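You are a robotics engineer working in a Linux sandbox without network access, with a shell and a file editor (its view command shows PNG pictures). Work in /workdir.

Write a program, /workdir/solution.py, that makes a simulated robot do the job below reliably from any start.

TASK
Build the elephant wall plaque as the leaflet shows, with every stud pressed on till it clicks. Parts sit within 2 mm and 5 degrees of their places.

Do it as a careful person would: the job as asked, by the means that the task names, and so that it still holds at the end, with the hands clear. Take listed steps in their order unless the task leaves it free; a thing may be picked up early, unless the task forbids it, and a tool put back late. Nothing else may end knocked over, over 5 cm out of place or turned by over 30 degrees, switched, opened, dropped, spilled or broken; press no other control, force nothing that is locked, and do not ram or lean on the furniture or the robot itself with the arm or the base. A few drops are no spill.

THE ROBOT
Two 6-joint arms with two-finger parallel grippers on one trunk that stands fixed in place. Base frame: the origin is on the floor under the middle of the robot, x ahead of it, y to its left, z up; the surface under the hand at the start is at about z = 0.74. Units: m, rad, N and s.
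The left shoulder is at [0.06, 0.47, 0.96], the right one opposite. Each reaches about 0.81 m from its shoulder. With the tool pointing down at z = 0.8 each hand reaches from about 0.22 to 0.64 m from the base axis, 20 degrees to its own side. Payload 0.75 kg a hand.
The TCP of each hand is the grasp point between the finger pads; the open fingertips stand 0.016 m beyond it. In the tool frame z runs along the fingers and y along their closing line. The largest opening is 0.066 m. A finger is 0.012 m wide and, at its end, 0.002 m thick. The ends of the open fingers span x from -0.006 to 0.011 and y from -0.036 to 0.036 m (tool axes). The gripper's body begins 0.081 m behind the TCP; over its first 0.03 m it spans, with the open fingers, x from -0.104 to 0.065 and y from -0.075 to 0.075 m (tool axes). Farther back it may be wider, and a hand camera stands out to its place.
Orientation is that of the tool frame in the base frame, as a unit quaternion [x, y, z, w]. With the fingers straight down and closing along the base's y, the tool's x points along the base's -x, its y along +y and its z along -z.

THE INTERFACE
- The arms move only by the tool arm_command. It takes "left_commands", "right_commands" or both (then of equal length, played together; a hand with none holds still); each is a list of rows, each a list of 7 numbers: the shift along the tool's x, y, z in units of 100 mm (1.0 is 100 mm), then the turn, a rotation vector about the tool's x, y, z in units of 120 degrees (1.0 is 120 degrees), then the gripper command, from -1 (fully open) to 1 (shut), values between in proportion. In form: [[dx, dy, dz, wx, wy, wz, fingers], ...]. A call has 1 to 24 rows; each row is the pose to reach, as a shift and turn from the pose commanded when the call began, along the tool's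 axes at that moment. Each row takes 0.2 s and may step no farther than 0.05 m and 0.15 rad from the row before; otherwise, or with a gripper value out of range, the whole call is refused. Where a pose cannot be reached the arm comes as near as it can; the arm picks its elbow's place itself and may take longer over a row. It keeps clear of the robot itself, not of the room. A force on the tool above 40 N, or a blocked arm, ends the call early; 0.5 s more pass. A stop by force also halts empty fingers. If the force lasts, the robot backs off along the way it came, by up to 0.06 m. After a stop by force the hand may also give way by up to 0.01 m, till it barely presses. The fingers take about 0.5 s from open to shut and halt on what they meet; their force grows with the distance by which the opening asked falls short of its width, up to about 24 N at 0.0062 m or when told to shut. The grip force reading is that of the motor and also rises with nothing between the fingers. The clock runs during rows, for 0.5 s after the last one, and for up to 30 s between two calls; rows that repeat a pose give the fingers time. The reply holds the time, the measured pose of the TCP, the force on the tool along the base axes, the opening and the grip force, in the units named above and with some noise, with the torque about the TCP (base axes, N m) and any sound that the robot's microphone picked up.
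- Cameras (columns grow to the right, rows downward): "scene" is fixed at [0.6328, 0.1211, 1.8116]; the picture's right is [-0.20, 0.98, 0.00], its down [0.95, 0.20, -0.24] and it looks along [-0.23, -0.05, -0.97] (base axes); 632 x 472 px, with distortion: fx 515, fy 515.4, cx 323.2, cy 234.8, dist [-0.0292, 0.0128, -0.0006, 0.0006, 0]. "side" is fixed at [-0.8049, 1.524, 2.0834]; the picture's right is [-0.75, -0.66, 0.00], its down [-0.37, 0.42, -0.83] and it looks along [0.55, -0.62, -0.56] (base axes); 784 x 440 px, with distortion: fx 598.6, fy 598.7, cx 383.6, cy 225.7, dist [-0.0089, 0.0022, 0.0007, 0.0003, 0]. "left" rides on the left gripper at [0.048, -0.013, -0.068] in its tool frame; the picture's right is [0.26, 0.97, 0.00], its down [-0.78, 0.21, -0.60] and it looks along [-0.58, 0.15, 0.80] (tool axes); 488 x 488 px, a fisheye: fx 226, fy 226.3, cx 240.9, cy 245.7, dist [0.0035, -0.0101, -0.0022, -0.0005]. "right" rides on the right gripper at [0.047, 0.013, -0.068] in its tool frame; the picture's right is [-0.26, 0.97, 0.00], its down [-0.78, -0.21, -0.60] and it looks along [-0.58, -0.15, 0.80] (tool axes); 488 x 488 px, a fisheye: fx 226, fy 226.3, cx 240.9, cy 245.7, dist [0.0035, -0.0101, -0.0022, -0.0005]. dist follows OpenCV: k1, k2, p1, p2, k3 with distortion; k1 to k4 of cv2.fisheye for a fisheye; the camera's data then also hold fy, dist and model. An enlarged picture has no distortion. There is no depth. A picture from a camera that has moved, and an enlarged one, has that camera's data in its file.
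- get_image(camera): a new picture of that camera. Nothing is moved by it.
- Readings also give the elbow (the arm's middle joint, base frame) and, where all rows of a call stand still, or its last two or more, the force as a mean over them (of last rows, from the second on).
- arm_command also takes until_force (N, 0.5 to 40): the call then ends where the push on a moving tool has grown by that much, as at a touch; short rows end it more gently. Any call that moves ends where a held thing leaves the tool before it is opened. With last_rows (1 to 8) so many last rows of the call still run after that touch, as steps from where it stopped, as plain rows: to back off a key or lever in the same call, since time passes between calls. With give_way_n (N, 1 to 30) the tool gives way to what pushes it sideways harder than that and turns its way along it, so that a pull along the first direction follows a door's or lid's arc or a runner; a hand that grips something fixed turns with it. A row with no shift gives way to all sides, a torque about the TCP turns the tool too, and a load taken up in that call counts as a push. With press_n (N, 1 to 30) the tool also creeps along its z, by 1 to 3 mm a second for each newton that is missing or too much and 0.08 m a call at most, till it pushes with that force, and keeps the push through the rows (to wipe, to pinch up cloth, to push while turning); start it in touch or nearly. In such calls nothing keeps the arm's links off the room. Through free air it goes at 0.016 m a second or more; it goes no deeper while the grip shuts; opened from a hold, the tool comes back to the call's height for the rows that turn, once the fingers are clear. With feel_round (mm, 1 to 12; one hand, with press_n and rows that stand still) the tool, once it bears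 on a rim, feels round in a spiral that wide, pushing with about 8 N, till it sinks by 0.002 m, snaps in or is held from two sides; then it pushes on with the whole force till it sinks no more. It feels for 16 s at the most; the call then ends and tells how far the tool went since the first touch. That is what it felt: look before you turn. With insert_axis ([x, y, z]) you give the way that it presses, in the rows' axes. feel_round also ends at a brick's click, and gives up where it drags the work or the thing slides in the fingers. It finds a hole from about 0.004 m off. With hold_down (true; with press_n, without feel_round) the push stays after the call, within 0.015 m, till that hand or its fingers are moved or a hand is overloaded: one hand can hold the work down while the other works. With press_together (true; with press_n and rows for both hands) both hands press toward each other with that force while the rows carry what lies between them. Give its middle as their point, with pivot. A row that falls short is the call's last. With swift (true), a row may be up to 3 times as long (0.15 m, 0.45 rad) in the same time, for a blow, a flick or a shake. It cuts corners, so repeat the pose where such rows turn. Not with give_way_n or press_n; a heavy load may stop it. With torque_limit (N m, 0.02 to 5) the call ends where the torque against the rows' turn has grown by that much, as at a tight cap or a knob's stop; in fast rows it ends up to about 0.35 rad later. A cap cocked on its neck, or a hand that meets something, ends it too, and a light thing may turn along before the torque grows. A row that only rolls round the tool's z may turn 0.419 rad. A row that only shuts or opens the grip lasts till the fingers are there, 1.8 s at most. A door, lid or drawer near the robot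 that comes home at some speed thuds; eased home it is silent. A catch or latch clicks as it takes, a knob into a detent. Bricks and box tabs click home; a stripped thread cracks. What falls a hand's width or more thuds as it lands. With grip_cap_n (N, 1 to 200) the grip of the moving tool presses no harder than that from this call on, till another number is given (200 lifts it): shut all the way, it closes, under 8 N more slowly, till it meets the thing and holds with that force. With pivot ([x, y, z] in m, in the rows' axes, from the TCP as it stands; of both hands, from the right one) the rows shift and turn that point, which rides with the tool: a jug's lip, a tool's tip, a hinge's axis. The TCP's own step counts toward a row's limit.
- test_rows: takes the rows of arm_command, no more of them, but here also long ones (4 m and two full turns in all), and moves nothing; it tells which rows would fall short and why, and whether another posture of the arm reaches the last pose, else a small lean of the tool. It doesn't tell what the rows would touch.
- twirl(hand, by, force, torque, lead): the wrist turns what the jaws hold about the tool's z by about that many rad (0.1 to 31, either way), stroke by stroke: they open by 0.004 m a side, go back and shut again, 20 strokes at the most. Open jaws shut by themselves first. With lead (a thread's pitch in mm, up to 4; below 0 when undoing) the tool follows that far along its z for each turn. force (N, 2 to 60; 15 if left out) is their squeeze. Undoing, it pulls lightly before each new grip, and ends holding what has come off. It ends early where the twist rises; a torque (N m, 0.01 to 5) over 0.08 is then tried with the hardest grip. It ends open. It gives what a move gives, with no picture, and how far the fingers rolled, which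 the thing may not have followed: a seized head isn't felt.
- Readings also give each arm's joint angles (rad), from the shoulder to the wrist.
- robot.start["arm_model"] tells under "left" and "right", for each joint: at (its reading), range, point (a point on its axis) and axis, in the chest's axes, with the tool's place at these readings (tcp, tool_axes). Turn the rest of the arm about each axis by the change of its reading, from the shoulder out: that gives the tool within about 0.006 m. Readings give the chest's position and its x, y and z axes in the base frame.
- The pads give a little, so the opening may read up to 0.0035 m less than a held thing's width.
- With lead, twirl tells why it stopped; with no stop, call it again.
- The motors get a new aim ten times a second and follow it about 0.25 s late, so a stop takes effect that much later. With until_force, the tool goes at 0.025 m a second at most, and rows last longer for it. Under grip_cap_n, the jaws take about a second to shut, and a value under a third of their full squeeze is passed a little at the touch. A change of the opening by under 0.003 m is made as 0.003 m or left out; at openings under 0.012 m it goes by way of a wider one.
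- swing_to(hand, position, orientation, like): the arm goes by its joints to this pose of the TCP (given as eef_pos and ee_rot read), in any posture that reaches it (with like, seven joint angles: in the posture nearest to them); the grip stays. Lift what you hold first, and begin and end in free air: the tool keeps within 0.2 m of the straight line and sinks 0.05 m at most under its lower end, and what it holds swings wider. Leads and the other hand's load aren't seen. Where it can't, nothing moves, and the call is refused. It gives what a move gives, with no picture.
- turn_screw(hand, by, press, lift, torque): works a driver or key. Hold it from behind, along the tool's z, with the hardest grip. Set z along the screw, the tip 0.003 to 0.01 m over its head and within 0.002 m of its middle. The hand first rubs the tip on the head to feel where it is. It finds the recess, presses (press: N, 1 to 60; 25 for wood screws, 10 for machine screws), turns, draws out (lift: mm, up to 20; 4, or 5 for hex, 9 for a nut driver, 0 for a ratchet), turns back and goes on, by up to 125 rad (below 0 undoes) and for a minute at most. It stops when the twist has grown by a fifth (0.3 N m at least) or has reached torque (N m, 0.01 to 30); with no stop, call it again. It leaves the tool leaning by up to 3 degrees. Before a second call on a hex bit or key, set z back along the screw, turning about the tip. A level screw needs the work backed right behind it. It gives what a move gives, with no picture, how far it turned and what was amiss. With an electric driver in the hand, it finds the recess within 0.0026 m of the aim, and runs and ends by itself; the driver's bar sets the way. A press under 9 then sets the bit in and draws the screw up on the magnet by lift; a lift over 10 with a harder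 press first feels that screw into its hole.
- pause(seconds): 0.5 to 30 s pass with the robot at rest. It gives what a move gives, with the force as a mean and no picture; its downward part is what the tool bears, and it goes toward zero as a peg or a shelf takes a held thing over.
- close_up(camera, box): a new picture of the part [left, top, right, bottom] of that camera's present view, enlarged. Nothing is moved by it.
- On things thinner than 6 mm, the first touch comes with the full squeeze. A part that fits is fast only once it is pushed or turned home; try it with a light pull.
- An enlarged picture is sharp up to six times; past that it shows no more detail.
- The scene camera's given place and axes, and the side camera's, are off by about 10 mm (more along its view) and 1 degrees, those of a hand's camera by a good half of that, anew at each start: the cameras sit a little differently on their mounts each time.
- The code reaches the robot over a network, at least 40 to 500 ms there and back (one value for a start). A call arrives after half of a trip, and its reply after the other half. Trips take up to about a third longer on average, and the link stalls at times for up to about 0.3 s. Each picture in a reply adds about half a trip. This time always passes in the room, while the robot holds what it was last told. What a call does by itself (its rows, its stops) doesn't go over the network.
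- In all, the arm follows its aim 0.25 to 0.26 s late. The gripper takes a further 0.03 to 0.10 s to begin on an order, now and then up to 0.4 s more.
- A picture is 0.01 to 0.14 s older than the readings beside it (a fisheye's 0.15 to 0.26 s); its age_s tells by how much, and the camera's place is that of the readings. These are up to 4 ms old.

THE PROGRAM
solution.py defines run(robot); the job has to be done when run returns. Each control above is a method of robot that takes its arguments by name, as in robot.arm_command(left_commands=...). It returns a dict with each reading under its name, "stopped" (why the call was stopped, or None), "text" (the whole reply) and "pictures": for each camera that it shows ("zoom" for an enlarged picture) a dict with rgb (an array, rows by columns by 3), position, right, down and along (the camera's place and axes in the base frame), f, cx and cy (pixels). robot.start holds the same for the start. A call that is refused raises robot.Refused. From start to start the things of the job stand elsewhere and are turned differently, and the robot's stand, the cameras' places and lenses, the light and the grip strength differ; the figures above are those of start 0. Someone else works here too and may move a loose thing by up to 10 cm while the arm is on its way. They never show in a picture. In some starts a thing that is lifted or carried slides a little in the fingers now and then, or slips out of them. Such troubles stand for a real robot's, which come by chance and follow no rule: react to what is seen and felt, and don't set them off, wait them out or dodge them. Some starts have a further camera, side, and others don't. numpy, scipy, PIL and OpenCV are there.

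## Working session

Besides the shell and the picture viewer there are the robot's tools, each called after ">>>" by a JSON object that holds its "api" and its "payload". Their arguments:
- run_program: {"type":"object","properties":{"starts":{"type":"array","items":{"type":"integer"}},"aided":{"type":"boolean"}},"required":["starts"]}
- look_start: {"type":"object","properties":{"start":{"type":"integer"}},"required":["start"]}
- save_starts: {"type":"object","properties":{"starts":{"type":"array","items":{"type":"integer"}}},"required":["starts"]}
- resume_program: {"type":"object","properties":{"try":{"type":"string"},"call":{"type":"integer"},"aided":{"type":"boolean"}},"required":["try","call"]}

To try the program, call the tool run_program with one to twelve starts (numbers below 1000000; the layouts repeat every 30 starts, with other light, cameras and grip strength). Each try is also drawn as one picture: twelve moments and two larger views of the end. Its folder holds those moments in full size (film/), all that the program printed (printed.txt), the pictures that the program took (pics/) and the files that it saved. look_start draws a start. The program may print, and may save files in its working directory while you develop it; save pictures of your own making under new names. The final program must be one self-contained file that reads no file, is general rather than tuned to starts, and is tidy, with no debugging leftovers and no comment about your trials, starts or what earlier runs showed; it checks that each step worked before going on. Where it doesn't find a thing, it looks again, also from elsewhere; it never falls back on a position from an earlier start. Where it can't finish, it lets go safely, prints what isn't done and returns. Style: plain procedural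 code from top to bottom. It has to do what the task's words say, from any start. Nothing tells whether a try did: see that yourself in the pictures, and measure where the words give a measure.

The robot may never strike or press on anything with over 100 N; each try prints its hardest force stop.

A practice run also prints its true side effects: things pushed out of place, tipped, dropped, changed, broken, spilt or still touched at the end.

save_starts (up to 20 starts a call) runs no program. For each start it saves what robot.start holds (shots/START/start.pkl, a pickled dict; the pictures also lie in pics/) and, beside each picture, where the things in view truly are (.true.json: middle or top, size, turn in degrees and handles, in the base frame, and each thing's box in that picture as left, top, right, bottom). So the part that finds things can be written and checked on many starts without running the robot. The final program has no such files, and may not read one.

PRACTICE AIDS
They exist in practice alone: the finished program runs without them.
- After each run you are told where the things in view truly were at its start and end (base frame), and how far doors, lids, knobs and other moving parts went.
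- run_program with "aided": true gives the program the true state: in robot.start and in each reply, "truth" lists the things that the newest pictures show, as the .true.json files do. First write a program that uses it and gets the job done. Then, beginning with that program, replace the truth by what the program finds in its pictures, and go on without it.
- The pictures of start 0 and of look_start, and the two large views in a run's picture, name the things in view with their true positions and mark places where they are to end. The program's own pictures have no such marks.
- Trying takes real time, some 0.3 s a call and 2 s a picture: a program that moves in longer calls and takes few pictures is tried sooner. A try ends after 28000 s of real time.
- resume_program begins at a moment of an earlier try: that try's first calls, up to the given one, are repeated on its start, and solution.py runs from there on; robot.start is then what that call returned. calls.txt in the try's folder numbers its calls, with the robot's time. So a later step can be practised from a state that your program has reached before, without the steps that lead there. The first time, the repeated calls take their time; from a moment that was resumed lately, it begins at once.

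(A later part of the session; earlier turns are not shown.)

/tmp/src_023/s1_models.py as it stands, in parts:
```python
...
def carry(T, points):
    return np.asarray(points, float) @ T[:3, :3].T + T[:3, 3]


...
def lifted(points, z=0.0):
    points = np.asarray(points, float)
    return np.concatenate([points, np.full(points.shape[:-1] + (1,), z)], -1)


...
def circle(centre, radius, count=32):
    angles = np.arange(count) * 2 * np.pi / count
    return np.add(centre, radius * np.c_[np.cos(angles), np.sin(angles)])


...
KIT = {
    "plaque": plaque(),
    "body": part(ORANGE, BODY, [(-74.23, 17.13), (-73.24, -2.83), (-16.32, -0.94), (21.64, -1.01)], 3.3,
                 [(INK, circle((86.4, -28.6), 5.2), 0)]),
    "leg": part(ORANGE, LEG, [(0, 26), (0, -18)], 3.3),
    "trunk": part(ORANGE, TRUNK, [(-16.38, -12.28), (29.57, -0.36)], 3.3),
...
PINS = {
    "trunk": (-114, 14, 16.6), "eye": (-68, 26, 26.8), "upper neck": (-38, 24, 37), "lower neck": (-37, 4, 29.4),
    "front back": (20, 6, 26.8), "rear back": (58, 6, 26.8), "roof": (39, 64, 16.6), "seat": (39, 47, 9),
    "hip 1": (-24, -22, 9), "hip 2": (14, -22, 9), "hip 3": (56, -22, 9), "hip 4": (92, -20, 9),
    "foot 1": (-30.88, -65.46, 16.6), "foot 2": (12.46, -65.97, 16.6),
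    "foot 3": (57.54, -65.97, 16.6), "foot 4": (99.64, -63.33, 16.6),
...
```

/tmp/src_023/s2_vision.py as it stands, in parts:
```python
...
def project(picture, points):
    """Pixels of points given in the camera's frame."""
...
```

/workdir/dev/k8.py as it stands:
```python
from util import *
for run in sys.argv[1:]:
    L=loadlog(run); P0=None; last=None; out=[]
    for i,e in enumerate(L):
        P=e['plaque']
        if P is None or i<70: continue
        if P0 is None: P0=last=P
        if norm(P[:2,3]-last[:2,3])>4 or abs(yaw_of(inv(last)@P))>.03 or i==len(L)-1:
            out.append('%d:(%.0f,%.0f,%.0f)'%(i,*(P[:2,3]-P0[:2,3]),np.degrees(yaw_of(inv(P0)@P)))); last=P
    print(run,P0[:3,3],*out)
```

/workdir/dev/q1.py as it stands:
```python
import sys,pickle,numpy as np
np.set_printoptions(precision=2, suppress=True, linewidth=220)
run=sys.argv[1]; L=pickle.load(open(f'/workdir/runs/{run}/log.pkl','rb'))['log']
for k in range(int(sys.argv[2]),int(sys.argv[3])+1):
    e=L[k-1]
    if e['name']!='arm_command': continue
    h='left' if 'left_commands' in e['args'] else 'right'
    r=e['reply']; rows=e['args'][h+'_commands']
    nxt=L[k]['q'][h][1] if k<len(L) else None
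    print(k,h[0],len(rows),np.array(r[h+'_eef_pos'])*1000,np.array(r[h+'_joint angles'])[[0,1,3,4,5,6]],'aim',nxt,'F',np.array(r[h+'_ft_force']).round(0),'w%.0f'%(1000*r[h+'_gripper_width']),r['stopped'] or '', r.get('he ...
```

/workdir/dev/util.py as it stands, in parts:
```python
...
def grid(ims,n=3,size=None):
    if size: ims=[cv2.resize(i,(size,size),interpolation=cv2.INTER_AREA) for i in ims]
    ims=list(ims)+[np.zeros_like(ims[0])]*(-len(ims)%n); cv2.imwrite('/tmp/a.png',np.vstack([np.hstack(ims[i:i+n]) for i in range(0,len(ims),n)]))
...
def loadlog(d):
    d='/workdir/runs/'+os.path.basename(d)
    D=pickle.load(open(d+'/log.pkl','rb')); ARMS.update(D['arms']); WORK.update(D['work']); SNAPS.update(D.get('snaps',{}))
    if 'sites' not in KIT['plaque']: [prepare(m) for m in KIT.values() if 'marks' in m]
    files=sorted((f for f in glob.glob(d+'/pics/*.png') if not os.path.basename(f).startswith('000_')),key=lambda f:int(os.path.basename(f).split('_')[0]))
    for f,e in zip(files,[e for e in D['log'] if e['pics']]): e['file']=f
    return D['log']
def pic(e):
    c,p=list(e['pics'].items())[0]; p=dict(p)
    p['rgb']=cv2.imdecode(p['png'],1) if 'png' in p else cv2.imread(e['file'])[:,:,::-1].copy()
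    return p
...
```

```bash
cd /workdir; grep -v "TIME\|plaque [0-9]" runs/023_start5/dbg.txt | awk -F'[][]' '$2>=330 && $2<=386' | cut -c1-230; python dev/q1.py 023_start5 335 380 | cut -c1-170
```

```text
[337] sink s541 22.2/2.2/2 21.2/2.3/3 18.9/2.2/2 17.0/1.4/3 16.9/1.5/2 16.2/1.8/0 14.8/0.6/-0 13.7/1.0/2 13.3/0.3/3 13.0/0.5/3 11.0/0.4/2 7.2/0.5/3 0.6/0.3/5
[342] measure leg outline 86 0.93 [ 0.3 -0.1  1.3  0.7 -0.2 -0.1] lines 213 0.94 [ 0.2 -0.4  0.2 -0.  -0.2  0. ]
[342] CHECK leg [0.18 0.18] [0.47 0.48]
[342] PLAN howdah right 8.8 -25.0 [132.   58.7  10.    0.    0.  -30. ] at [  4. -17.] 122
[345] measure howdah outline 84 0.98 [ 2.7 -4.2  5.3 -0.1  0.1  0.9] lines 429 0.95 [ 2.6 -4.3  4.3  0.4  0.1  1. ]
[348] measure howdah outline 85 0.99 [ 0.  -0.1  0.9 -0.1  0.1  0.1] lines 424 0.94 [-0.1 -0.2  0.1  0.   0.  -0. ]
[353] sink s559 16.0/2.6/2 10.1/1.5/3 8.3/2.1/3 4.9/2.8/3 1.0/0.5/3 0.4/0.4/3
[354] picked howdah left 0.4 width 57.8/54.1
[355] TROUBLE the fingers have missed the howdah
[363] look round [ 614.89 -118.17  741.6 ] ear0.82 tru0.77 hea0.73 how0.73 clo0.65 yel0.80 yel0.79 yel0.62 mir0.59 mir0.56 mir0.50 mir0.49 yel0.49 mir0.47 bla0.91
[363] PLAN howdah right 7.9 -25.0 [ 88.  -14.7  20.    0.    0.    0. ] at [  0. -19.] 90
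[368] measure howdah outline 82 0.95 [ 1.2  0.3  3.  -0.1  0.1  0. ] lines 429 0.95 [ 1.1  0.2  2.   0.2  0.2 -0. ]
[371] measure howdah outline 82 0.95 [-0.4 -0.1  0.7 -0.1  0.1  0. ] lines 426 0.94 [-0.5 -0.1 -0.1  0.1  0.  -0. ]
[375] sink s584 13.8/0.8/2 13.1/2.1/1 7.9/1.5/1 5.9/1.1/3 -3.2/2.5/4
[376] picked howdah left -3.2 width 49.9/45.6
[377] TROUBLE the fingers have missed the howdah
[385] look round [ 613.9  -118.48  741.6 ] ear0.82 tru0.77 hea0.73 how0.73 clo0.65 yel0.80 yel0.79 yel0.62 mir0.59 mir0.56 mir0.50 mir0.49 yel0.49 mir0.47 bla0.91
[385] PLAN howdah right 9.0 -25.0 [ 88.  -14.7  20.    0.    0.    0. ] at [ 6. -1.] 177
335 r 2 [412.2  13.2 782.6] [ 0.98  0.89  1.13 -0.16  0.84 -2.53] aim [ 0.98  0.88  1.13 -0.16  0.84 -2.54] F [1. 3. 2.] w21  
336 r 2 [412.2  13.4 778.8] [ 0.98  0.9   1.13 -0.16  0.83 -2.53] aim [ 0.98  0.89  1.13 -0.16  0.83 -2.53] F [-1.  1.  3.] w21  
337 r 2 [412.2  13.  772.2] [ 0.98  0.91  1.13 -0.16  0.82 -2.53] aim [ 0.98  0.9   1.13 -0.16  0.82 -2.53] F [-2. -3.  5.] w21  
338 r 2 [412.1  12.9 772.4] [ 0.98  0.91  1.13 -0.16  0.82 -2.53] aim [ 0.98  0.88  1.12 -0.16  0.82 -2.53] F [-1. -2. -3.] w21  
339 r 3 [412.1  12.9 773.3] [ 0.98  0.91  1.13 -0.16  0.83 -2.53] aim [ 0.98  0.88  1.12 -0.16  0.82 -2.53] F [-3. -3. -2.] w31  
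340 r 5 [414.3  13.1 809.8] [ 0.98  0.85  1.11 -0.15  0.89 -2.55] aim [ 0.97  0.81  1.1  -0.15  0.89 -2.55] F [-1.  1. -5.] w31  
343 r 15 [ 596.4 -111.3  800.4] [ 0.64  0.96  0.95 -0.24  0.81 -2.53] aim [ 0.64  0.96  0.95 -0.24  0.81 -2.53] F [2. 2. 3.] w66  
346 r 4 [ 587.1 -109.   781.1] [ 0.65  0.97  1.01 -0.26  0.74 -2.53] aim [ 0.66  0.96  1.   -0.26  0.75 -2.52] F [3. 2. 2.] w66  
349 r 2 [ 588.1 -110.3  775.4] [ 0.65  0.98  1.02 -0.26  0.73 -2.53] aim [ 0.65  0.97  1.   -0.25  0.74 -2.53] F [-1.  2.  3.] w66  
350 r 2 [ 587.5 -110.4  773.6] [ 0.65  0.98  1.02 -0.26  0.73 -2.53] aim [ 0.65  0.97  1.   -0.25  0.74 -2.54] F [-6. -3.  3.] w66  
351 r 2 [ 587.1 -111.1  770.3] [ 0.65  0.99  1.01 -0.25  0.73 -2.53] aim [ 0.64  0.98  0.99 -0.25  0.74 -2.54] F [-12.  -8.   3.] w66  
352 r 2 [ 589.2 -109.8  766.3] [ 0.65  1.01  0.99 -0.25  0.74 -2.53] aim [ 0.64  0.99  0.98 -0.25  0.74 -2.54] F [-11.  -9.   3.] w66  
353 r 2 [ 589.5 -109.6  765.8] [ 0.65  1.01  0.99 -0.25  0.73 -2.53] aim [ 0.64  1.    0.98 -0.25  0.73 -2.54] F [-7. -5.  3.] w66  
354 r 3 [ 589.9 -108.4  765.8] [ 0.65  1.01  0.98 -0.24  0.74 -2.54] aim [ 0.64  1.    0.98 -0.25  0.73 -2.54] F [-6. -4.  5.] w58  
355 r 3 [ 590.5 -107.8  765.7] [ 0.65  1.01  0.98 -0.25  0.73 -2.54] aim [ 0.64  1.    0.98 -0.25  0.73 -2.54] F [ 0. -0.  2.] w64  
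356 l 2 [287.8 428.5 959.8] [ 0.23 -0.37  2.29 -0.06  1.21  0.25] aim [ 0.23 -0.38  2.28 -0.06  1.21  0.25] F [ 1. -0.  1.] w31  
357 r 2 [ 590.  -108.1  765.5] [ 0.65  1.01  0.98 -0.24  0.74 -2.54] aim [ 0.65  0.99  0.97 -0.25  0.73 -2.54] F [-7. -6. -1.] w64  
358 r 6 [ 591.9 -108.8  831.7] [ 0.64  0.91  0.95 -0.21  0.86 -2.59] aim [ 0.64  0.86  0.94 -0.21  0.86 -2.58] F [ 1.  2. -4.] w64  
359 r 24 [ 412.2 -120.8  845.6] [ 0.89  0.82  1.05 -0.27  1.55 -0.66] aim [ 0.88  0.8   1.05 -0.26  1.55 -0.66] F [ -8. -10.   1.] w64  
360 r 24 [ 414.3 -142.5  878.1] [0.6  0.52 1.49 0.41 1.14 1.46] aim [0.59 0.48 1.5  0.41 1.13 1.46] F [ 9.  6. -2.] w64  
361 r 21 [ 586.  -149.3  892.6] [0.49 0.8  0.94 0.21 1.09 2.55] aim [0.48 0.79 0.92 0.21 1.1  2.54] F [-14.  -7.  -2.] w64  
362 r 3 [ 586.2 -149.3  892.7] [0.49 0.8  0.93 0.21 1.09 2.55] aim [0.48 0.79 0.92 0.21 1.1  2.54] F [-13.  -6.  -1.] w64  
364 r 24 [ 411.7 -133.3  865.4] [0.64 0.71 1.19 0.3  1.47 0.87] aim [0.64 0.7  1.17 0.3  1.48 0.86] F [-9. -8.  0.] w64  
365 r 24 [ 409.8 -110.   830.9] [ 0.96  0.71  1.33 -0.44  1.2  -1.17] aim [ 0.96  0.67  1.34 -0.44  1.2  -1.18] F [ 6. 10. -4.] w64  
366 r 18 [ 586.9 -109.3  794.3] [ 0.7   1.09  0.72 -0.39  1.1  -2.  ] aim [ 0.7   1.07  0.71 -0.39  1.1  -2.  ] F [-9. -8.  3.] w64  
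369 r 4 [ 587.4 -105.4  777.7] [ 0.71  1.11  0.73 -0.4   1.05 -1.98] aim [ 0.72  1.1   0.73 -0.4   1.05 -1.97] F [5. 3. 2.] w64  
372 r 2 [ 587.4 -104.2  777.3] [ 0.71  1.11  0.73 -0.4   1.04 -1.98] aim [ 0.71  1.1   0.74 -0.4   1.03 -1.98] F [3. 3. 1.] w64  
373 r 2 [ 585.6 -105.6  772.1] [ 0.71  1.11  0.75 -0.4   1.03 -1.98] aim [ 0.71  1.09  0.75 -0.41  1.03 -1.97] F [5. 5. 1.] w64  
374 r 2 [ 586.2 -105.3  770. ] [ 0.71  1.12  0.75 -0.4   1.02 -1.98] aim [ 0.71  1.11  0.75 -0.41  1.02 -1.97] F [-4. -3.  3.] w64  
375 r 2 [ 584.9 -104.7  760.9] [ 0.71  1.14  0.74 -0.4   1.02 -1.97] aim [ 0.7   1.12  0.74 -0.41  1.01 -1.97] F [-12.  -9.   4.] w64  
376 r 3 [ 586.  -105.1  761.5] [ 0.71  1.14  0.73 -0.41  1.02 -1.98] aim [ 0.7   1.12  0.74 -0.41  1.01 -1.97] F [-12. -10.   4.] w50  
377 r 3 [ 586.  -105.   761.3] [ 0.71  1.14  0.73 -0.41  1.02 -1.98] aim [ 0.7   1.12  0.74 -0.41  1.01 -1.97] F [-3. -3.  1.] w56  
378 l 2 [287.8 428.9 959. ] [ 0.22 -0.38  2.29 -0.06  1.2   0.25] aim [ 0.22 -0.38  2.28 -0.06  1.21  0.25] F [1. 0. 1.] w31  
379 r 2 [ 590.6 -103.   770.8] [ 0.71  1.14  0.7  -0.4   1.04 -1.98] aim [ 0.71  1.11  0.72 -0.41  1.03 -1.98] F [3. 2. 1.] w56  
380 r 6 [ 591.8 -101.8  830.8] [ 0.71  1.06  0.66 -0.38  1.15 -2.03] aim [ 0.7   1.01  0.65 -0.38  1.15 -2.04] F [ 1.  1. -4.] w56  
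```

```bash
cd /workdir; for s in 1 3 13; do echo == $s; grep "TROUBLE\|STUCK\|STOPPED\|HEARD\|look round\|seek plaque" runs/023_start$s/dbg.txt | grep -v "HEARD.*snap" | cut -c1-200; grep -c "HEARD.*snap" runs/023_start$s/dbg.txt; grep TIME runs/023_start$s/dbg.txt | tail -1; done; python dev/k8.py 023_start1 | tail -20
```

```text
== 1
[4] seek plaque [887, 750]
[65] seek plaque [737, 859]
[513] TROUBLE the trunk sits too badly in the fingers
[685] STOPPED stopped in row 7 (left hand): the held thing left the tool; the commanded pose is now the measured one
[685] TROUBLE the left arm met something on its way
[690] look round [330.87 195.17 762.07] ear0.77 yel0.80 yel0.77 yel0.76 yel0.67 mir0.65 mir0.65 mir0.65 mir0.49 mir0.46 bla0.87
[698] TROUBLE the fingers don't get down beside the ear
[704] look round [249.26 109.74 762.07] ear0.63 yel0.80 yel0.77 yel0.76 yel0.67 mir0.65 mir0.65 mir0.65 mir0.49 mir0.46 bla0.87
10
[1422] TIME 1184 cpu 81 mem 332
== 3
[4] seek plaque [713, 782]
[298] STUCK [0.58 2.07] [-0.2  0.2  1.4 -1.9  4.5 -0.5]
[498] TROUBLE the ear isn't where it was
[504] look round [624.55 402.4  755.26] ear0.75 yel0.79 yel0.78 yel0.78 yel0.70 mir0.58 mir0.57 mir0.55 mir0.52 mir0.49 bla0.89
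[516] TROUBLE the fingers don't get down beside the ear
[522] look round [707.48 378.58 755.26] ear0.76 yel0.79 yel0.78 yel0.78 yel0.70 mir0.58 mir0.57 mir0.55 mir0.52 mir0.49 bla0.89
10
[1139] TIME 1144 cpu 66 mem 334
== 13
[4] seek plaque [703, 842]
[101] seek plaque []
[137] STUCK [36.96 36.42 27.54 21.59] [ 1.5 -0.5 24.9  1.1  9.  -0.1]
[229] STUCK [ 5.3 11. ] [ 0.3  1.2  8.6 -7.4 -0.6  0.9]
[303] STUCK [3.3  8.22] [ 0.1  0.7  6.1 -6.4 -0.4 -0.1]
[385] STUCK [1.21 4.64] [ 0.1  0.4  3.2 -4.5 -0.   0.1]
[515] STUCK [15.72 15.68] [ 0.6  0.1 15.7  0.1 -0.1 -0.2]
[537] STUCK [15.78 15.49] [ 0.5  0.1 15.8  1.  -1.   0.1]
[558] STUCK [17.62 17.09] [ 2.1  2.4 17.6  1.8 -1.9  0.6]
[579] STUCK [15.97 15.57] [ 0.4  0.  16.   1.4 -1.6  0.8]
[597] STUCK [17.48 17.01] [ 2.   1.  17.5  1.6 -1.5  0.2]
[616] STUCK [17.38 16.92] [-0.1  1.8 17.4  1.5 -1.4  0.7]
[616] TROUBLE the howdah doesn't go on its pins
[815] STUCK [17.56 17.2 ] [ 1.6  1.6 17.4  1.1 -0.3 -0.3]
[832] STUCK [16.06 15.57] [-0.2  0.1 15.9  1.5 -1.   0.8]
[851] STUCK [17.8  17.18] [-0.2  2.6 17.6  1.8 -1.5  0.6]
[948] TROUBLE the yellow stud isn't where it was
[962] look round [ 466.07 -269.16  756.66] yel0.72 mir0.66 mir0.65 yel0.64 mir0.63 mir0.63 mir0.63 yel0.52 bla0.86
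[1381] STUCK [5.22] [-0.8 -0.4  5.2  0.3  0.4 -0.3]
[1524] STUCK [2.6] [ 0.1 -1.1  2.6  4.6  2.6 -0.3]
10
[1541] TIME 1252 cpu 75 mem 324
023_start1 [436.2  132.17 761.75] 1421:(-1,-0,0)
```

```bash
cd /workdir; grep -v "TIME" runs/023_start13/dbg.txt | awk -F'[][]' '$2>=485 && $2<=560' | cut -c1-230; cd dev; cat show.py; S=330 python show.py 023_start13 513,514,515 023_start5 344,345,347 3
```

```text
[488] measure howdah outline 53 0.62 [ 2.8 -1.3 -1.8  0.1  0.1  0. ] lines 438 0.97 [ 1.8 -0.8  0.5  0.1 -0.4  0. ]
[491] measure howdah outline 52 0.60 [ 0.8 -0.7 -2.2  0.1  0.1 -0. ] lines 438 0.97 [-0.1 -0.2 -0.2  0.  -0.1 -0. ]
[494] sink s533 17.8/1.3/3 10.0/0.6/4 6.6/0.2/3 -1.1/0.3/4
[495] picked howdah left -1.1 width 44.9/45.6
[498] measure howdah outline 57 0.66 [ 1.3 -0.  -0.6  2.3  1.6  0.7] lines 431 0.96 [ 0.1  0.5  0.3 -0.1 -0.   1.1]
[500] plaque 624 0.63 [ 0.7  0.   0.3 -0.1 -0.1 -0. ] sd [0.13 0.08 0.09]
[501] measure howdah outline 54 0.63 [ 0.   0.7 -2.2  2.1  2.  -0.4] lines 432 0.96 [-0.1  0.  -0.2  0.   0.   0. ]
[503] plaque 499 0.61 [-0.2  0.3 -0.1  0.  -0.  -0. ] sd [0.1  0.07 0.1 ]
[504] measure howdah outline 59 0.69 [ 0.2  0.6 -2.1  2.   2.1 -0.4] lines 438 0.97 [-0.  -0.1  0.  -0.   0.  -0. ]
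[504] lined up [ 0.5  1.4 24.2  0.1 -0.2  0.2]
[512] sink s516 24.2/1.5/3 17.9/1.1/3 17.7/1.3/2 17.5/1.6/3 17.2/0.7/3 16.8/0.6/3 16.5/0.7/5 16.2/0.5/6 15.9/0.4/10
[514] plaque 496 0.64 [ 0.  -0.1  0.1  0.  -0.  -0. ] sd [0.1  0.08 0.1 ]
[515] measure howdah outline 56 0.65 [ 0.3  0.9 -2.1  1.3  2.7 -0.5] lines 439 0.97 [ 0.   0.1  0.1  0.  -0.   0. ]
[515] STUCK [15.72 15.68] [ 0.6  0.1 15.7  0.1 -0.1 -0.2]
[517] plaque 498 0.61 [ 0.2  0.   0.1  0.  -0.  -0. ] sd [0.1  0.07 0.09]
[518] measure howdah outline 58 0.67 [ 0.4  0.8 -1.8  2.2  2.2 -0.4] lines 439 0.97 [ 0.1  0.1  0.2 -0.   0.  -0. ]
[518] lined up [-0.2 -0.5 19.4 -0.1  0.2 -0.3]
[534] sink s513 19.4/0.5/-6 20.3/1.0/-2 20.5/1.1/-1 20.9/1.8/-1 21.2/3.0/-2 21.2/3.1/-2 19.2/1.6/-1 17.4/0.1/-2 17.4/1.0/-1 17.3/0.9/-1 17.3/1.0/1 16.9/0.7/1 16.4/0.5/1 16.4/0.5/3 16.1/0.5/6 16.0/0.6/8 15.8/0.7/12
[536] plaque 494 0.65 [ 0.2  0.1 -0.  -0.  -0.   0. ] sd [0.1  0.08 0.1 ]
[537] measure howdah outline 57 0.66 [ 0.1  0.6 -2.2  2.3  2.1 -0.4] lines 439 0.97 [-0.1 -0.1 -0.2 -0.  -0.  -0. ]
[537] STUCK [15.78 15.49] [ 0.5  0.1 15.8  1.  -1.   0.1]
[539] plaque 505 0.62 [-0.1 -0.1 -0.1  0.  -0.  -0. ] sd [0.1  0.07 0.1 ]
[540] measure howdah outline 56 0.65 [ 0.3  0.9 -2.   1.9  2.3 -0.5] lines 438 0.97 [ 0.   0.1  0.1  0.   0.1 -0. ]
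[540] lined up [ 2.1 -0.5 22.3  0.1  0.1 -0.2]
[555] sink s511 22.3/2.3/-5 23.2/2.4/-3 23.8/3.8/-1 23.7/5.4/-0 19.6/2.9/0 18.9/2.4/-1 18.0/1.7/-0 17.4/1.4/-1 17.4/1.4/-0 17.4/1.4/-1 17.4/1.3/-0 17.4/1.3/0 17.4/1.3/3 17.2/1.7/5 17.2/2.5/8 17.2/3.0/10
[557] plaque 490 0.65 [-0.1  0.2 -0.  -0.   0.   0. ] sd [0.1  0.08 0.1 ]
[558] measure howdah outline 58 0.67 [ 0.2  0.7 -2.1  2.2  1.9 -0.4] lines 437 0.97 [-0. -0. -0. -0. -0. -0.]
[558] STUCK [17.62 17.09] [ 2.1  2.4 17.6  1.8 -1.9  0.6]
[560] plaque 508 0.63 [ 0.1 -0.   0.   0.  -0.  -0. ] sd [0.1  0.07 0.1 ]
from util import *
# show.py run calls [n]: pictures of these calls (a-b,c,...) with fits
S=int(os.environ.get("S",400)); ims=[]
args=sys.argv[1:]; n=int(args.pop()) if len(args)%2 else 3
for run,calls in zip(args[::2],args[1::2]):
    L=loadlog(run); want=[i for c in calls.split(',') for i in range(int(c.split('-')[0]),int(c.split('-')[-1])+1)]
    for i in want:
        e=L[i-1] if i<=len(L) else None
        if e and e['pics']:
            p=pic(e); items=[]
            if 'fit' in p and not os.environ.get('RAW'): items=[(KIT[p['fit'][0]],p['fit'][1])]
            im=overlay(p,items); im=cv2.resize(im,(S,S),interpolation=cv2.INTER_AREA); cv2.putText(im,str(i),(5,20),0,.7,(0,255,255),2); ims.append(im)
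grid(ims,n)
```

View /tmp/a.png

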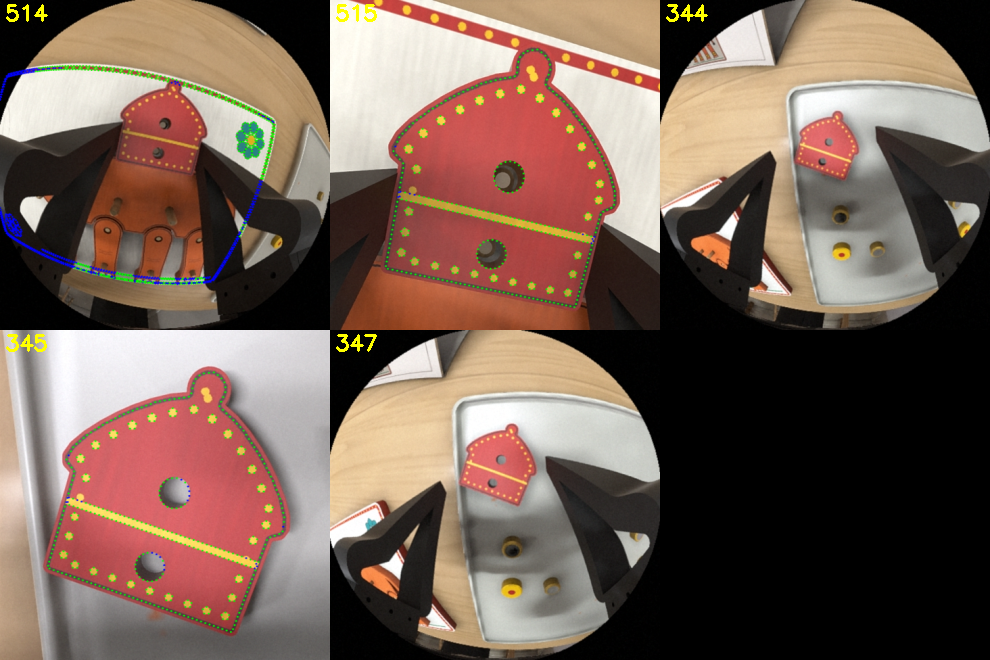

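```bash
cd /workdir; grep -v "TIME" runs/023_start13/dbg.txt | awk -F'[][]' '$2>=828 && $2<=880' | grep -v measure | cut -c1-250; cat > dev/q2.py <<'E'
from util import *
L=loadlog(sys.argv[1]); ims=[]
for i in map(int,sys.argv[2:]):
    e=L[i-1]; p=pic(e); P=L[i]['plaque']; kind,fit=p['fit']
    im=cv2.resize(p['rgb'][:,:,::-1],None,fx=3,fy=3,interpolation=cv2.INTER_CUBIC)
    def dr(pts,c):
        for q in (project(p,carry(inv(p['pose']),pts))+.5)*3-.5: cv2.circle(im,tuple(np.round(q*16).astype(int)),14,c,-1,cv2.LINE_AA,4)
    for n in ('roof','seat'):
        x,y,z=PINS[n]; dr(carry(P,lifted(circle((x,y),1.95,16),z)),(0,255,0))
    for h in KIT[kind]['holes']: dr(carry(fit['T'],lifted(circle(h,3.25,24),-10)),(255,255,0)); dr(carry(fit['T'],lifted(circle(h,3.25,24),0)),(0,255,255))
    for h in KIT[kind]['holes']:
        c=(project(p,carry(inv(p['pose'])@fit['T'],lifted(h,-4)))*3).astype(int)
        ims.append(im[c[1]-110:c[1]+110,c[0]-110:c[0]+110])
grid(ims,4,260)
E
cd dev; python q2.py 023_start13 504 515 537 832
```

```text
[829] sink s447 22.3/0.6/-5 22.8/1.3/-2 23.2/3.2/-0 23.7/5.0/1 22.1/4.2/3 19.6/3.2/3 18.8/2.4/3 17.9/0.7/2 17.6/0.4/2 16.5/0.7/6 16.3/0.5/5 16.0/0.5/10
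[831] plaque 665 0.64 [ 0.1 -0.2 -0.1 -0.  -0.  -0. ] sd [0.1  0.08 0.07]
[832] STUCK [16.06 15.57] [-0.2  0.1 15.9  1.5 -1.   0.8]
[834] plaque 658 0.64 [0.1 0.1 0.1 0.  0.  0. ] sd [0.11 0.07 0.07]
[835] lined up [ 0.6  0.5 22.3 -0.4 -0.2  0. ]
[848] sink s445 22.3/0.5/-5 22.6/0.3/-2 23.2/2.0/-0 23.7/4.8/1 22.7/5.9/2 18.5/2.7/3 18.0/2.2/2 17.7/2.2/4 17.6/2.3/5 17.6/2.3/6 17.6/2.2/5 17.6/2.1/4 17.6/2.0/5 17.6/2.0/10
[850] plaque 659 0.63 [-0.6 -0.2  0.1 -0.   0.1  0.1] sd [0.1  0.08 0.07]
[851] STUCK [17.8  17.18] [-0.2  2.6 17.6  1.8 -1.5  0.6]
[853] plaque 653 0.63 [ 0.6  0.2 -0.1  0.  -0.  -0.1] sd [0.11 0.07 0.07]
[854] lined up [ 1.2 -0.3 23.5 -0.1 -0.5 -0.1]
[867] sink s449 23.5/2.1/2 21.1/2.5/3 20.0/3.0/2 19.2/2.6/2 17.5/0.8/1 17.4/0.8/2 17.2/0.7/1 16.7/0.6/2 16.6/0.5/2 16.1/0.9/4 14.6/0.6/4 11.8/0.7/3 7.0/1.0/4 0.3/0.9/6
[871] plaque 635 0.62 [-0.2 -0.2  0.   0.  -0.  -0. ] sd [0.13 0.08 0.08]
[872] CHECK ear [0.22 0.25] [0.37 0.37]
[872] PLAN yellow stud right 3.7 -9.0 [132.  -88.   10.7   0.    0.    0. ] at [ 0. -4.] 90
```

View /tmp/a.png

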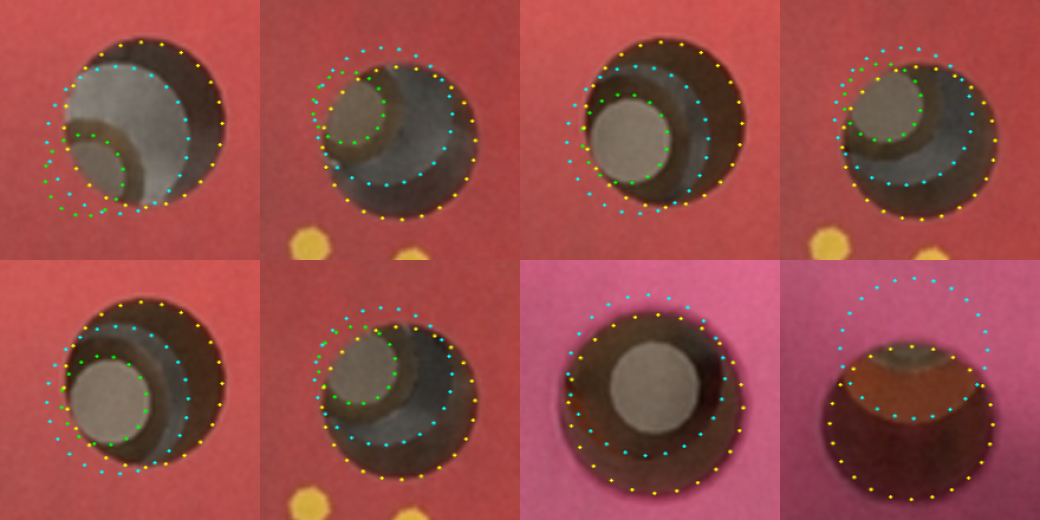

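```bash
cd /workdir; grep -l feel_round dev/*.py; grep -h "PLAN\|STUCK\|sink" runs/023_start13/dbg.txt | awk -F'[][]' '$2>=100 && $2<=400' | cut -c1-250
```

```text
[101] PLAN body left 0.5 -9.0 final at [-43.   1.] 4
[111] sink s252 15.8/0.8/5 11.8/1.0/2 5.8/1.0/4 -0.4/1.1/4
[133] sink s471 46.2/3.2/2 43.2/5.4/2 39.0/3.4/2 37.0/2.1/2 35.1/0.3/1 34.8/0.6/4 32.4/0.6/4 29.9/0.9/8 29.6/1.1/9 29.4/1.3/10
[137] STUCK [36.96 36.42 27.54 21.59] [ 1.5 -0.5 24.9  1.1  9.  -0.1]
[161] sink s440 42.8/1.2/-4 43.1/1.5/-3 41.7/2.0/-1 40.9/1.9/-1 40.1/1.3/-0 39.4/0.1/-1 39.5/1.6/3 39.1/1.1/2 38.0/0.4/2 36.9/1.2/6 36.5/1.2/4 36.3/1.1/3 34.6/0.2/3 32.2/0.2/3 27.3/0.1/4 23.5/0.2/4 16.3/0.4/3 9.4/0.5/3 2.1/0.4/4 1.3/0.2/6 1.1/0.2/9
[167] PLAN leg right 3.8 -9.0 [117.3 -88.   10.   -0.   -0.  -90. ] at [0. 7.] -89
[178] sink s427 17.1/1.6/3 11.7/1.9/3 10.9/0.7/3 5.5/0.5/3 0.7/0.8/2
[189] sink s519 13.1/0.6/3 6.9/0.4/3 4.0/0.9/2 0.6/1.6/2
[192] PLAN leg left 0.5 -9.0 final at [ 0. -0.] 91
[205] sink s534 16.7/1.5/2 14.6/3.5/3 13.5/4.4/2 8.8/1.6/2 7.9/1.2/1 4.1/1.1/3 -0.9/0.9/4
[226] sink s435 23.9/1.8/3 19.3/0.6/4 18.3/0.5/4 15.1/0.5/7 11.2/1.0/6 10.8/0.9/7 10.7/0.9/7 10.7/0.7/8 10.5/0.5/7 7.9/0.4/11
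[229] STUCK [ 5.3 11. ] [ 0.3  1.2  8.6 -7.4 -0.6  0.9]
[239] sink s427 12.3/0.7/2 6.0/1.1/3 5.2/0.9/2 1.0/1.8/4 -2.2/1.1/3
[247] PLAN leg right 3.8 -9.0 [117.3 -88.   10.   -0.   -0.  -90. ] at [0. 7.] -89
[258] sink s481 15.1/0.7/3 10.9/1.1/3 5.4/1.6/3 -0.1/2.1/3
[269] sink s518 12.8/0.5/0 7.0/0.5/3 4.8/0.6/2 0.2/0.9/4
[272] PLAN leg left 0.5 -17.0 final at [ 1. -2.] 91
[282] sink s510 16.6/1.4/3 12.7/1.5/2 7.1/2.5/3 0.5/1.9/3
[300] sink s460 23.0/1.6/4 19.3/0.7/2 18.9/0.5/3 15.4/0.4/5 12.2/0.6/6 6.6/0.5/8 5.1/0.4/11
[303] STUCK [3.3  8.22] [ 0.1  0.7  6.1 -6.4 -0.4 -0.1]
[316] sink s492 11.8/1.6/3 4.9/1.5/3 3.7/1.4/2 2.2/1.2/2 2.1/1.2/3 1.5/1.4/2 0.7/1.4/4 0.6/1.4/4
[324] PLAN leg right 4.1 -9.0 [117.3 -88.   10.   -0.   -0.  -90. ] at [0. 7.] -89
[335] sink s386 16.6/0.5/4 10.9/0.8/3 6.5/0.5/4 -1.7/0.2/3
[347] sink s516 15.8/3.1/2 11.5/3.3/3 5.4/2.6/2 3.6/1.4/3 0.4/1.4/5
[350] PLAN leg left 0.7 -17.0 final at [ 1. -2.] 91
[360] sink s511 15.4/1.7/3 11.0/1.4/3 5.6/1.6/3 0.4/0.6/3
[382] sink s506 22.8/1.1/1 20.5/0.9/3 18.7/0.8/3 18.4/0.6/2 15.3/0.6/6 10.1/0.7/2 9.8/0.8/3 8.6/1.2/4 8.4/1.2/3 7.7/1.1/4 3.6/0.4/6 2.0/0.4/10
[385] STUCK [1.21 4.64] [ 0.1  0.4  3.2 -4.5 -0.   0.1]
[397] sink s515 12.7/1.3/3 5.4/1.4/3 4.2/1.4/2 2.5/1.7/3 2.2/1.6/3 1.2/2.2/4 -2.2/2.8/2
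```

```bash
cd /workdir; grep -v "TIME\|plaque [0-9]" runs/023_start1/dbg.txt | awk -F'[][]' '($2>=485 && $2<=535) || ($2>=668 && $2<=740)' | cut -c1-200; echo; grep -v "TIME\|plaque [0-9]" runs/023_start3/dbg.txt | awk -F'[][]' '($2>=490 && $2<=545)' | cut -c1-200
```

```text
[485] measure howdah outline 78 0.91 [-0.  -0.5  0.9 -0.4 -0.2  0.1] lines 433 0.96 [-0.   0.   0.1 -0.  -0.  -0. ]
[485] lined up [ 0.3  0.2 23.1  0.1  0.1 -0. ]
[490] sink s459 23.1/0.4/2 18.1/0.5/2 14.6/0.3/3 11.7/0.3/4 6.1/0.6/3 0.3/0.6/4
[495] measure howdah outline 73 0.85 [ 0.1  0.8  0.1 -2.7  0.8  0.2] lines 424 0.94 [-0.  -0.2  0.3 -0.2 -0.1  0.2]
[495] CHECK howdah [0.32 0.37] [0.23 0.24]
[495] PLAN trunk left 1.0 -17.0 final at [ 21. -17.] -133
[499] measure trunk outline 115 0.75 [-0.   0.1  0.7 -0.1 -0.1  0.2] lines 281 0.81 [-0.   0.4  0.   0.2 -0.1  0.1]
[502] measure trunk outline 107 0.70 [ 0.1 -0.1  0.4 -0.1 -0.1  0.1] lines 271 0.78 [ 0.1  0.2 -0.1  0.1 -0.1 -0. ]
[505] sink s408 16.4/0.9/3 11.1/0.9/3 5.9/1.0/3 2.3/0.6/11
[506] picked trunk left 2.3 width 25.5/26.3
[509] measure trunk outline 119 0.78 [-1.4 -1.6  0.3 -0.8  0.6  1.8] lines 295 0.85 [-1.4 -1.6 -0.1  0.1  0.2  1.7]
[513] measure trunk outline 108 0.71 [-0.   0.   0.3  1.1  0.7  2.9] lines 292 0.84 [-0.1  0.2 -0.2  2.1  0.1  2.7]
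[513] TROUBLE the trunk sits too badly in the fingers
[518] measure trunk outline 90 0.59 [ 0.2 -0.1  0.5 -1.3  0.8  0.2] lines 296 0.85 [ 0.1  0.  -0.2 -0.1  0.1  0.2]
[522] sink s456 13.8/1.6/3 7.5/1.2/3 3.2/1.2/3 0.2/0.9/5
[527] PLAN trunk left 1.0 -17.0 final at [ 21. -17.] -133
[530] measure trunk outline 103 0.67 [-0.3 -0.5  1.  -0.1 -0.1  0.1] lines 287 0.82 [-0.4 -0.2  0.1  0.1 -0.2 -0.2]
[533] measure trunk outline 94 0.61 [-0.  -0.3  0.7 -0.  -0.1  0.2] lines 285 0.82 [-0.1  0.   0.1  0.1 -0.  -0. ]
[670] PLAN ear left 0.7 -17.0 final at [3. 0.] -176
[674] measure ear outline 64 0.90 [ 0.4  0.4  1.  -0.  -0.1  0.4] lines 297 0.95 [0.4 0.4 0.6 0.3 0.1 0. ]
[677] measure ear outline 61 0.86 [-0.   0.   0.   0.  -0.   0.5] lines 294 0.95 [ 0.1  0.1 -0.4  0.1  0.   0.1]
[680] sink s385 17.0/1.1/3 11.3/0.6/4 5.5/0.7/4 0.2/0.8/2
[681] picked ear left 0.2 width 54.3/54.8
[684] measure ear outline 64 0.90 [-0.9 -0.6  0.4 -0.  -0.2  0.1] lines 288 0.93 [-0.6 -0.6  0.   0.3  0.1  0.4]
[685] STOPPED stopped in row 7 (left hand): the held thing left the tool; the commanded pose is now the measured one
[685] TROUBLE the left arm met something on its way
[690] look round [330.87 195.17 762.07] ear0.77 yel0.80 yel0.77 yel0.76 yel0.67 mir0.65 mir0.65 mir0.65 mir0.49 mir0.46 bla0.87
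[690] PLAN ear left 0.7 -17.0 final at [3. 1.] -174
[693] measure ear outline 71 1.00 [ 0.1  1.  -1.  -0.  -0.1 -0.9] lines 288 0.93 [ 0.3  1.  -1.9  0.1  0.2 -1.2]
[696] measure ear outline 63 0.89 [-0.4  0.   0.3 -0.  -0.1  0.5] lines 295 0.95 [-0.2  0.  -0.3  0.2  0.   0.1]
[698] sink s375 19.5/1.7/4 13.0/2.6/6 12.4/2.8/9
[698] TROUBLE the fingers don't get down beside the ear
[704] look round [249.26 109.74 762.07] ear0.63 yel0.80 yel0.77 yel0.76 yel0.67 mir0.65 mir0.65 mir0.65 mir0.49 mir0.46 bla0.87
[704] PLAN ear left 0.7 -9.0 final at [-0.  7.] -86
[707] measure ear outline 68 0.96 [-1.1 -0.5 -3.2 -0.1  0.1  0.2] lines 289 0.93 [-1.3 -0.2 -4.2  0.1 -0.1  0.3]
[710] measure ear outline 66 0.93 [ 0.2 -0.1  1.2 -0.   0.1  0. ] lines 291 0.94 [ 0.1  0.2  0.5  0.1 -0.1  0. ]
[713] sink s432 16.9/0.3/2 11.5/0.6/3 5.3/0.5/3 -0.0/0.7/3
[714] picked ear left -0.0 width 38.4/39.0
[717] measure ear outline 66 0.93 [-0.  -0.6  0.  -0.4  0.8 -0.4] lines 288 0.93 [-0.2 -0.3 -0.5  0.   0.  -0.2]
[720] measure ear outline 65 0.92 [ 0.1 -0.3  0.5 -0.8  0.4 -0.2] lines 286 0.92 [-0.   0.  -0.1  0.  -0.1  0. ]
[723] measure ear outline 65 0.92 [ 0.2 -0.4  0.5 -0.6  0.7 -0.3] lines 289 0.93 [ 0.   0.  -0.1 -0.  -0.   0. ]
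[723] lined up [ 0.7 -0.4 24.5  0.   0.3 -0.2]
[731] sink s516 24.5/0.8/3 18.1/0.9/2 17.6/0.8/2 17.5/0.6/3 14.6/0.4/3 11.5/0.5/3 6.9/0.6/3 0.7/0.5/3 -0.0/0.5/4
[736] measure ear outline 57 0.80 [-0.1 -0.2  1.1 -0.2  1.  -0.4] lines 281 0.90 [-0.3  0.3  0.1  0.3 -0.3 -0.1]
[736] CHECK ear [0.15 0.04] [0.45 0.47]
[736] PLAN yellow stud right 4.2 -17.0 [-132.    88.    10.7    0.     0.     0. ] at [ 0. -5.] 90

[493] measure head outline 45 0.48 [ 1.7 -1.  -1.   1.6  0.8  0.7] lines 364 0.86 [ 0.2  0.2  0.2 -0.2  0.4 -0.7]
[493] CHECK head [0.29 0.1  0.16] [0.45 0.26 0.06]
[493] PLAN ear left 1.3 -25.0 final at [ 2. -4.] 104
[498] measure ear outline 0 0.00 [ 0.  0.  0. -0.  0. -0.] lines 0 0.00 [ 0.  0.  0. -0.  0. -0.]
[498] TROUBLE the ear isn't where it was
[504] look round [624.55 402.4  755.26] ear0.75 yel0.79 yel0.78 yel0.78 yel0.70 mir0.58 mir0.57 mir0.55 mir0.52 mir0.49 bla0.89
[504] PLAN ear left 9.4 29.999999999999996 final at [ 6. -1.] -8
[509] measure ear outline 71 1.00 [-0.3  0.6 -2.7 -0.1 -0.3  1. ] lines 295 0.95 [-0.5  0.6 -2.9  0.  -0.1  1.1]
[512] measure ear outline 71 1.00 [ 0.2  0.1 -0.3  0.  -0.4  0. ] lines 293 0.94 [ 0.1  0.1 -0.2  0.1 -0.  -0.1]
[516] sink s588 21.3/3.9/5 14.0/3.9/6 6.8/0.7/3 6.3/1.5/6 5.7/2.0/8
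[516] TROUBLE the fingers don't get down beside the ear
[522] look round [707.48 378.58 755.26] ear0.76 yel0.79 yel0.78 yel0.78 yel0.70 mir0.58 mir0.57 mir0.55 mir0.52 mir0.49 bla0.89
[522] PLAN ear left 11.6 29.999999999999996 final at [ 6. -1.] -8
[525] measure ear outline 71 1.00 [-1.5  0.9 -2.1 -0.  -0.4 -1.1] lines 293 0.94 [-1.7  0.8 -2.2  0.1 -0.1 -1.2]
[528] measure ear outline 70 0.99 [-0.2 -0.1 -0.5 -0.  -0.4  0.1] lines 295 0.95 [-0.2 -0.2 -0.4  0.1 -0.  -0.1]
[532] sink s588 17.5/1.2/2 12.2/0.8/4 4.5/1.4/3 1.8/0.8/7 -1.2/0.5/6
[533] picked ear left -1.2 width 53.2/53.5
[536] measure ear outline 65 0.92 [-0.8  0.3  0.   0.2 -0.2 -0.8] lines 289 0.93 [-0.3  0.4  0.3 -0.1  0.1 -0.1]
[540] measure ear outline 64 0.90 [-0.4  0.3 -0.4  0.  -0.5 -0.1] lines 284 0.91 [-0.2  0.2 -0.2  0.   0.  -0.1]
[543] measure ear outline 66 0.93 [-0.3 -0.  -0.4  0.1 -0.2 -0.1] lines 280 0.90 [ 0.1 -0.1 -0.1  0.  -0.  -0. ]
[543] lined up [ 1.3  1.2 22.7 -0.1 -0.2  0.1]
```

```bash
cd /workdir/dev; RAW=1 S=350 python show.py 023_start1 501,690,692,695,706,709 3; python q1.py 023_start1 510 514 | cut -c1-150
```

```text
510 l 24 [426.9 148.7 830.9] [ 0.79  0.53  1.62 -0.24  0.83 -2.1 ] aim [ 0.79  0.52  1.61 -0.23  0.83 -2.11] F [-5.  7.  1.] w25  
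511 l 11 [461.5  68.5 827.8] [ 0.8   0.73  1.26 -0.04  0.9  -2.78] aim [ 0.79  0.72  1.25 -0.03  0.89 -2.79] F [-8.  8.  1.] w25  
514 l 2 [462.2  69.2 827.9] [ 0.79  0.73  1.26 -0.04  0.9  -2.78] aim [ 0.79  0.7   1.26 -0.03  0.9  -2.78] F [ 4. -5. -1.] w25  
```

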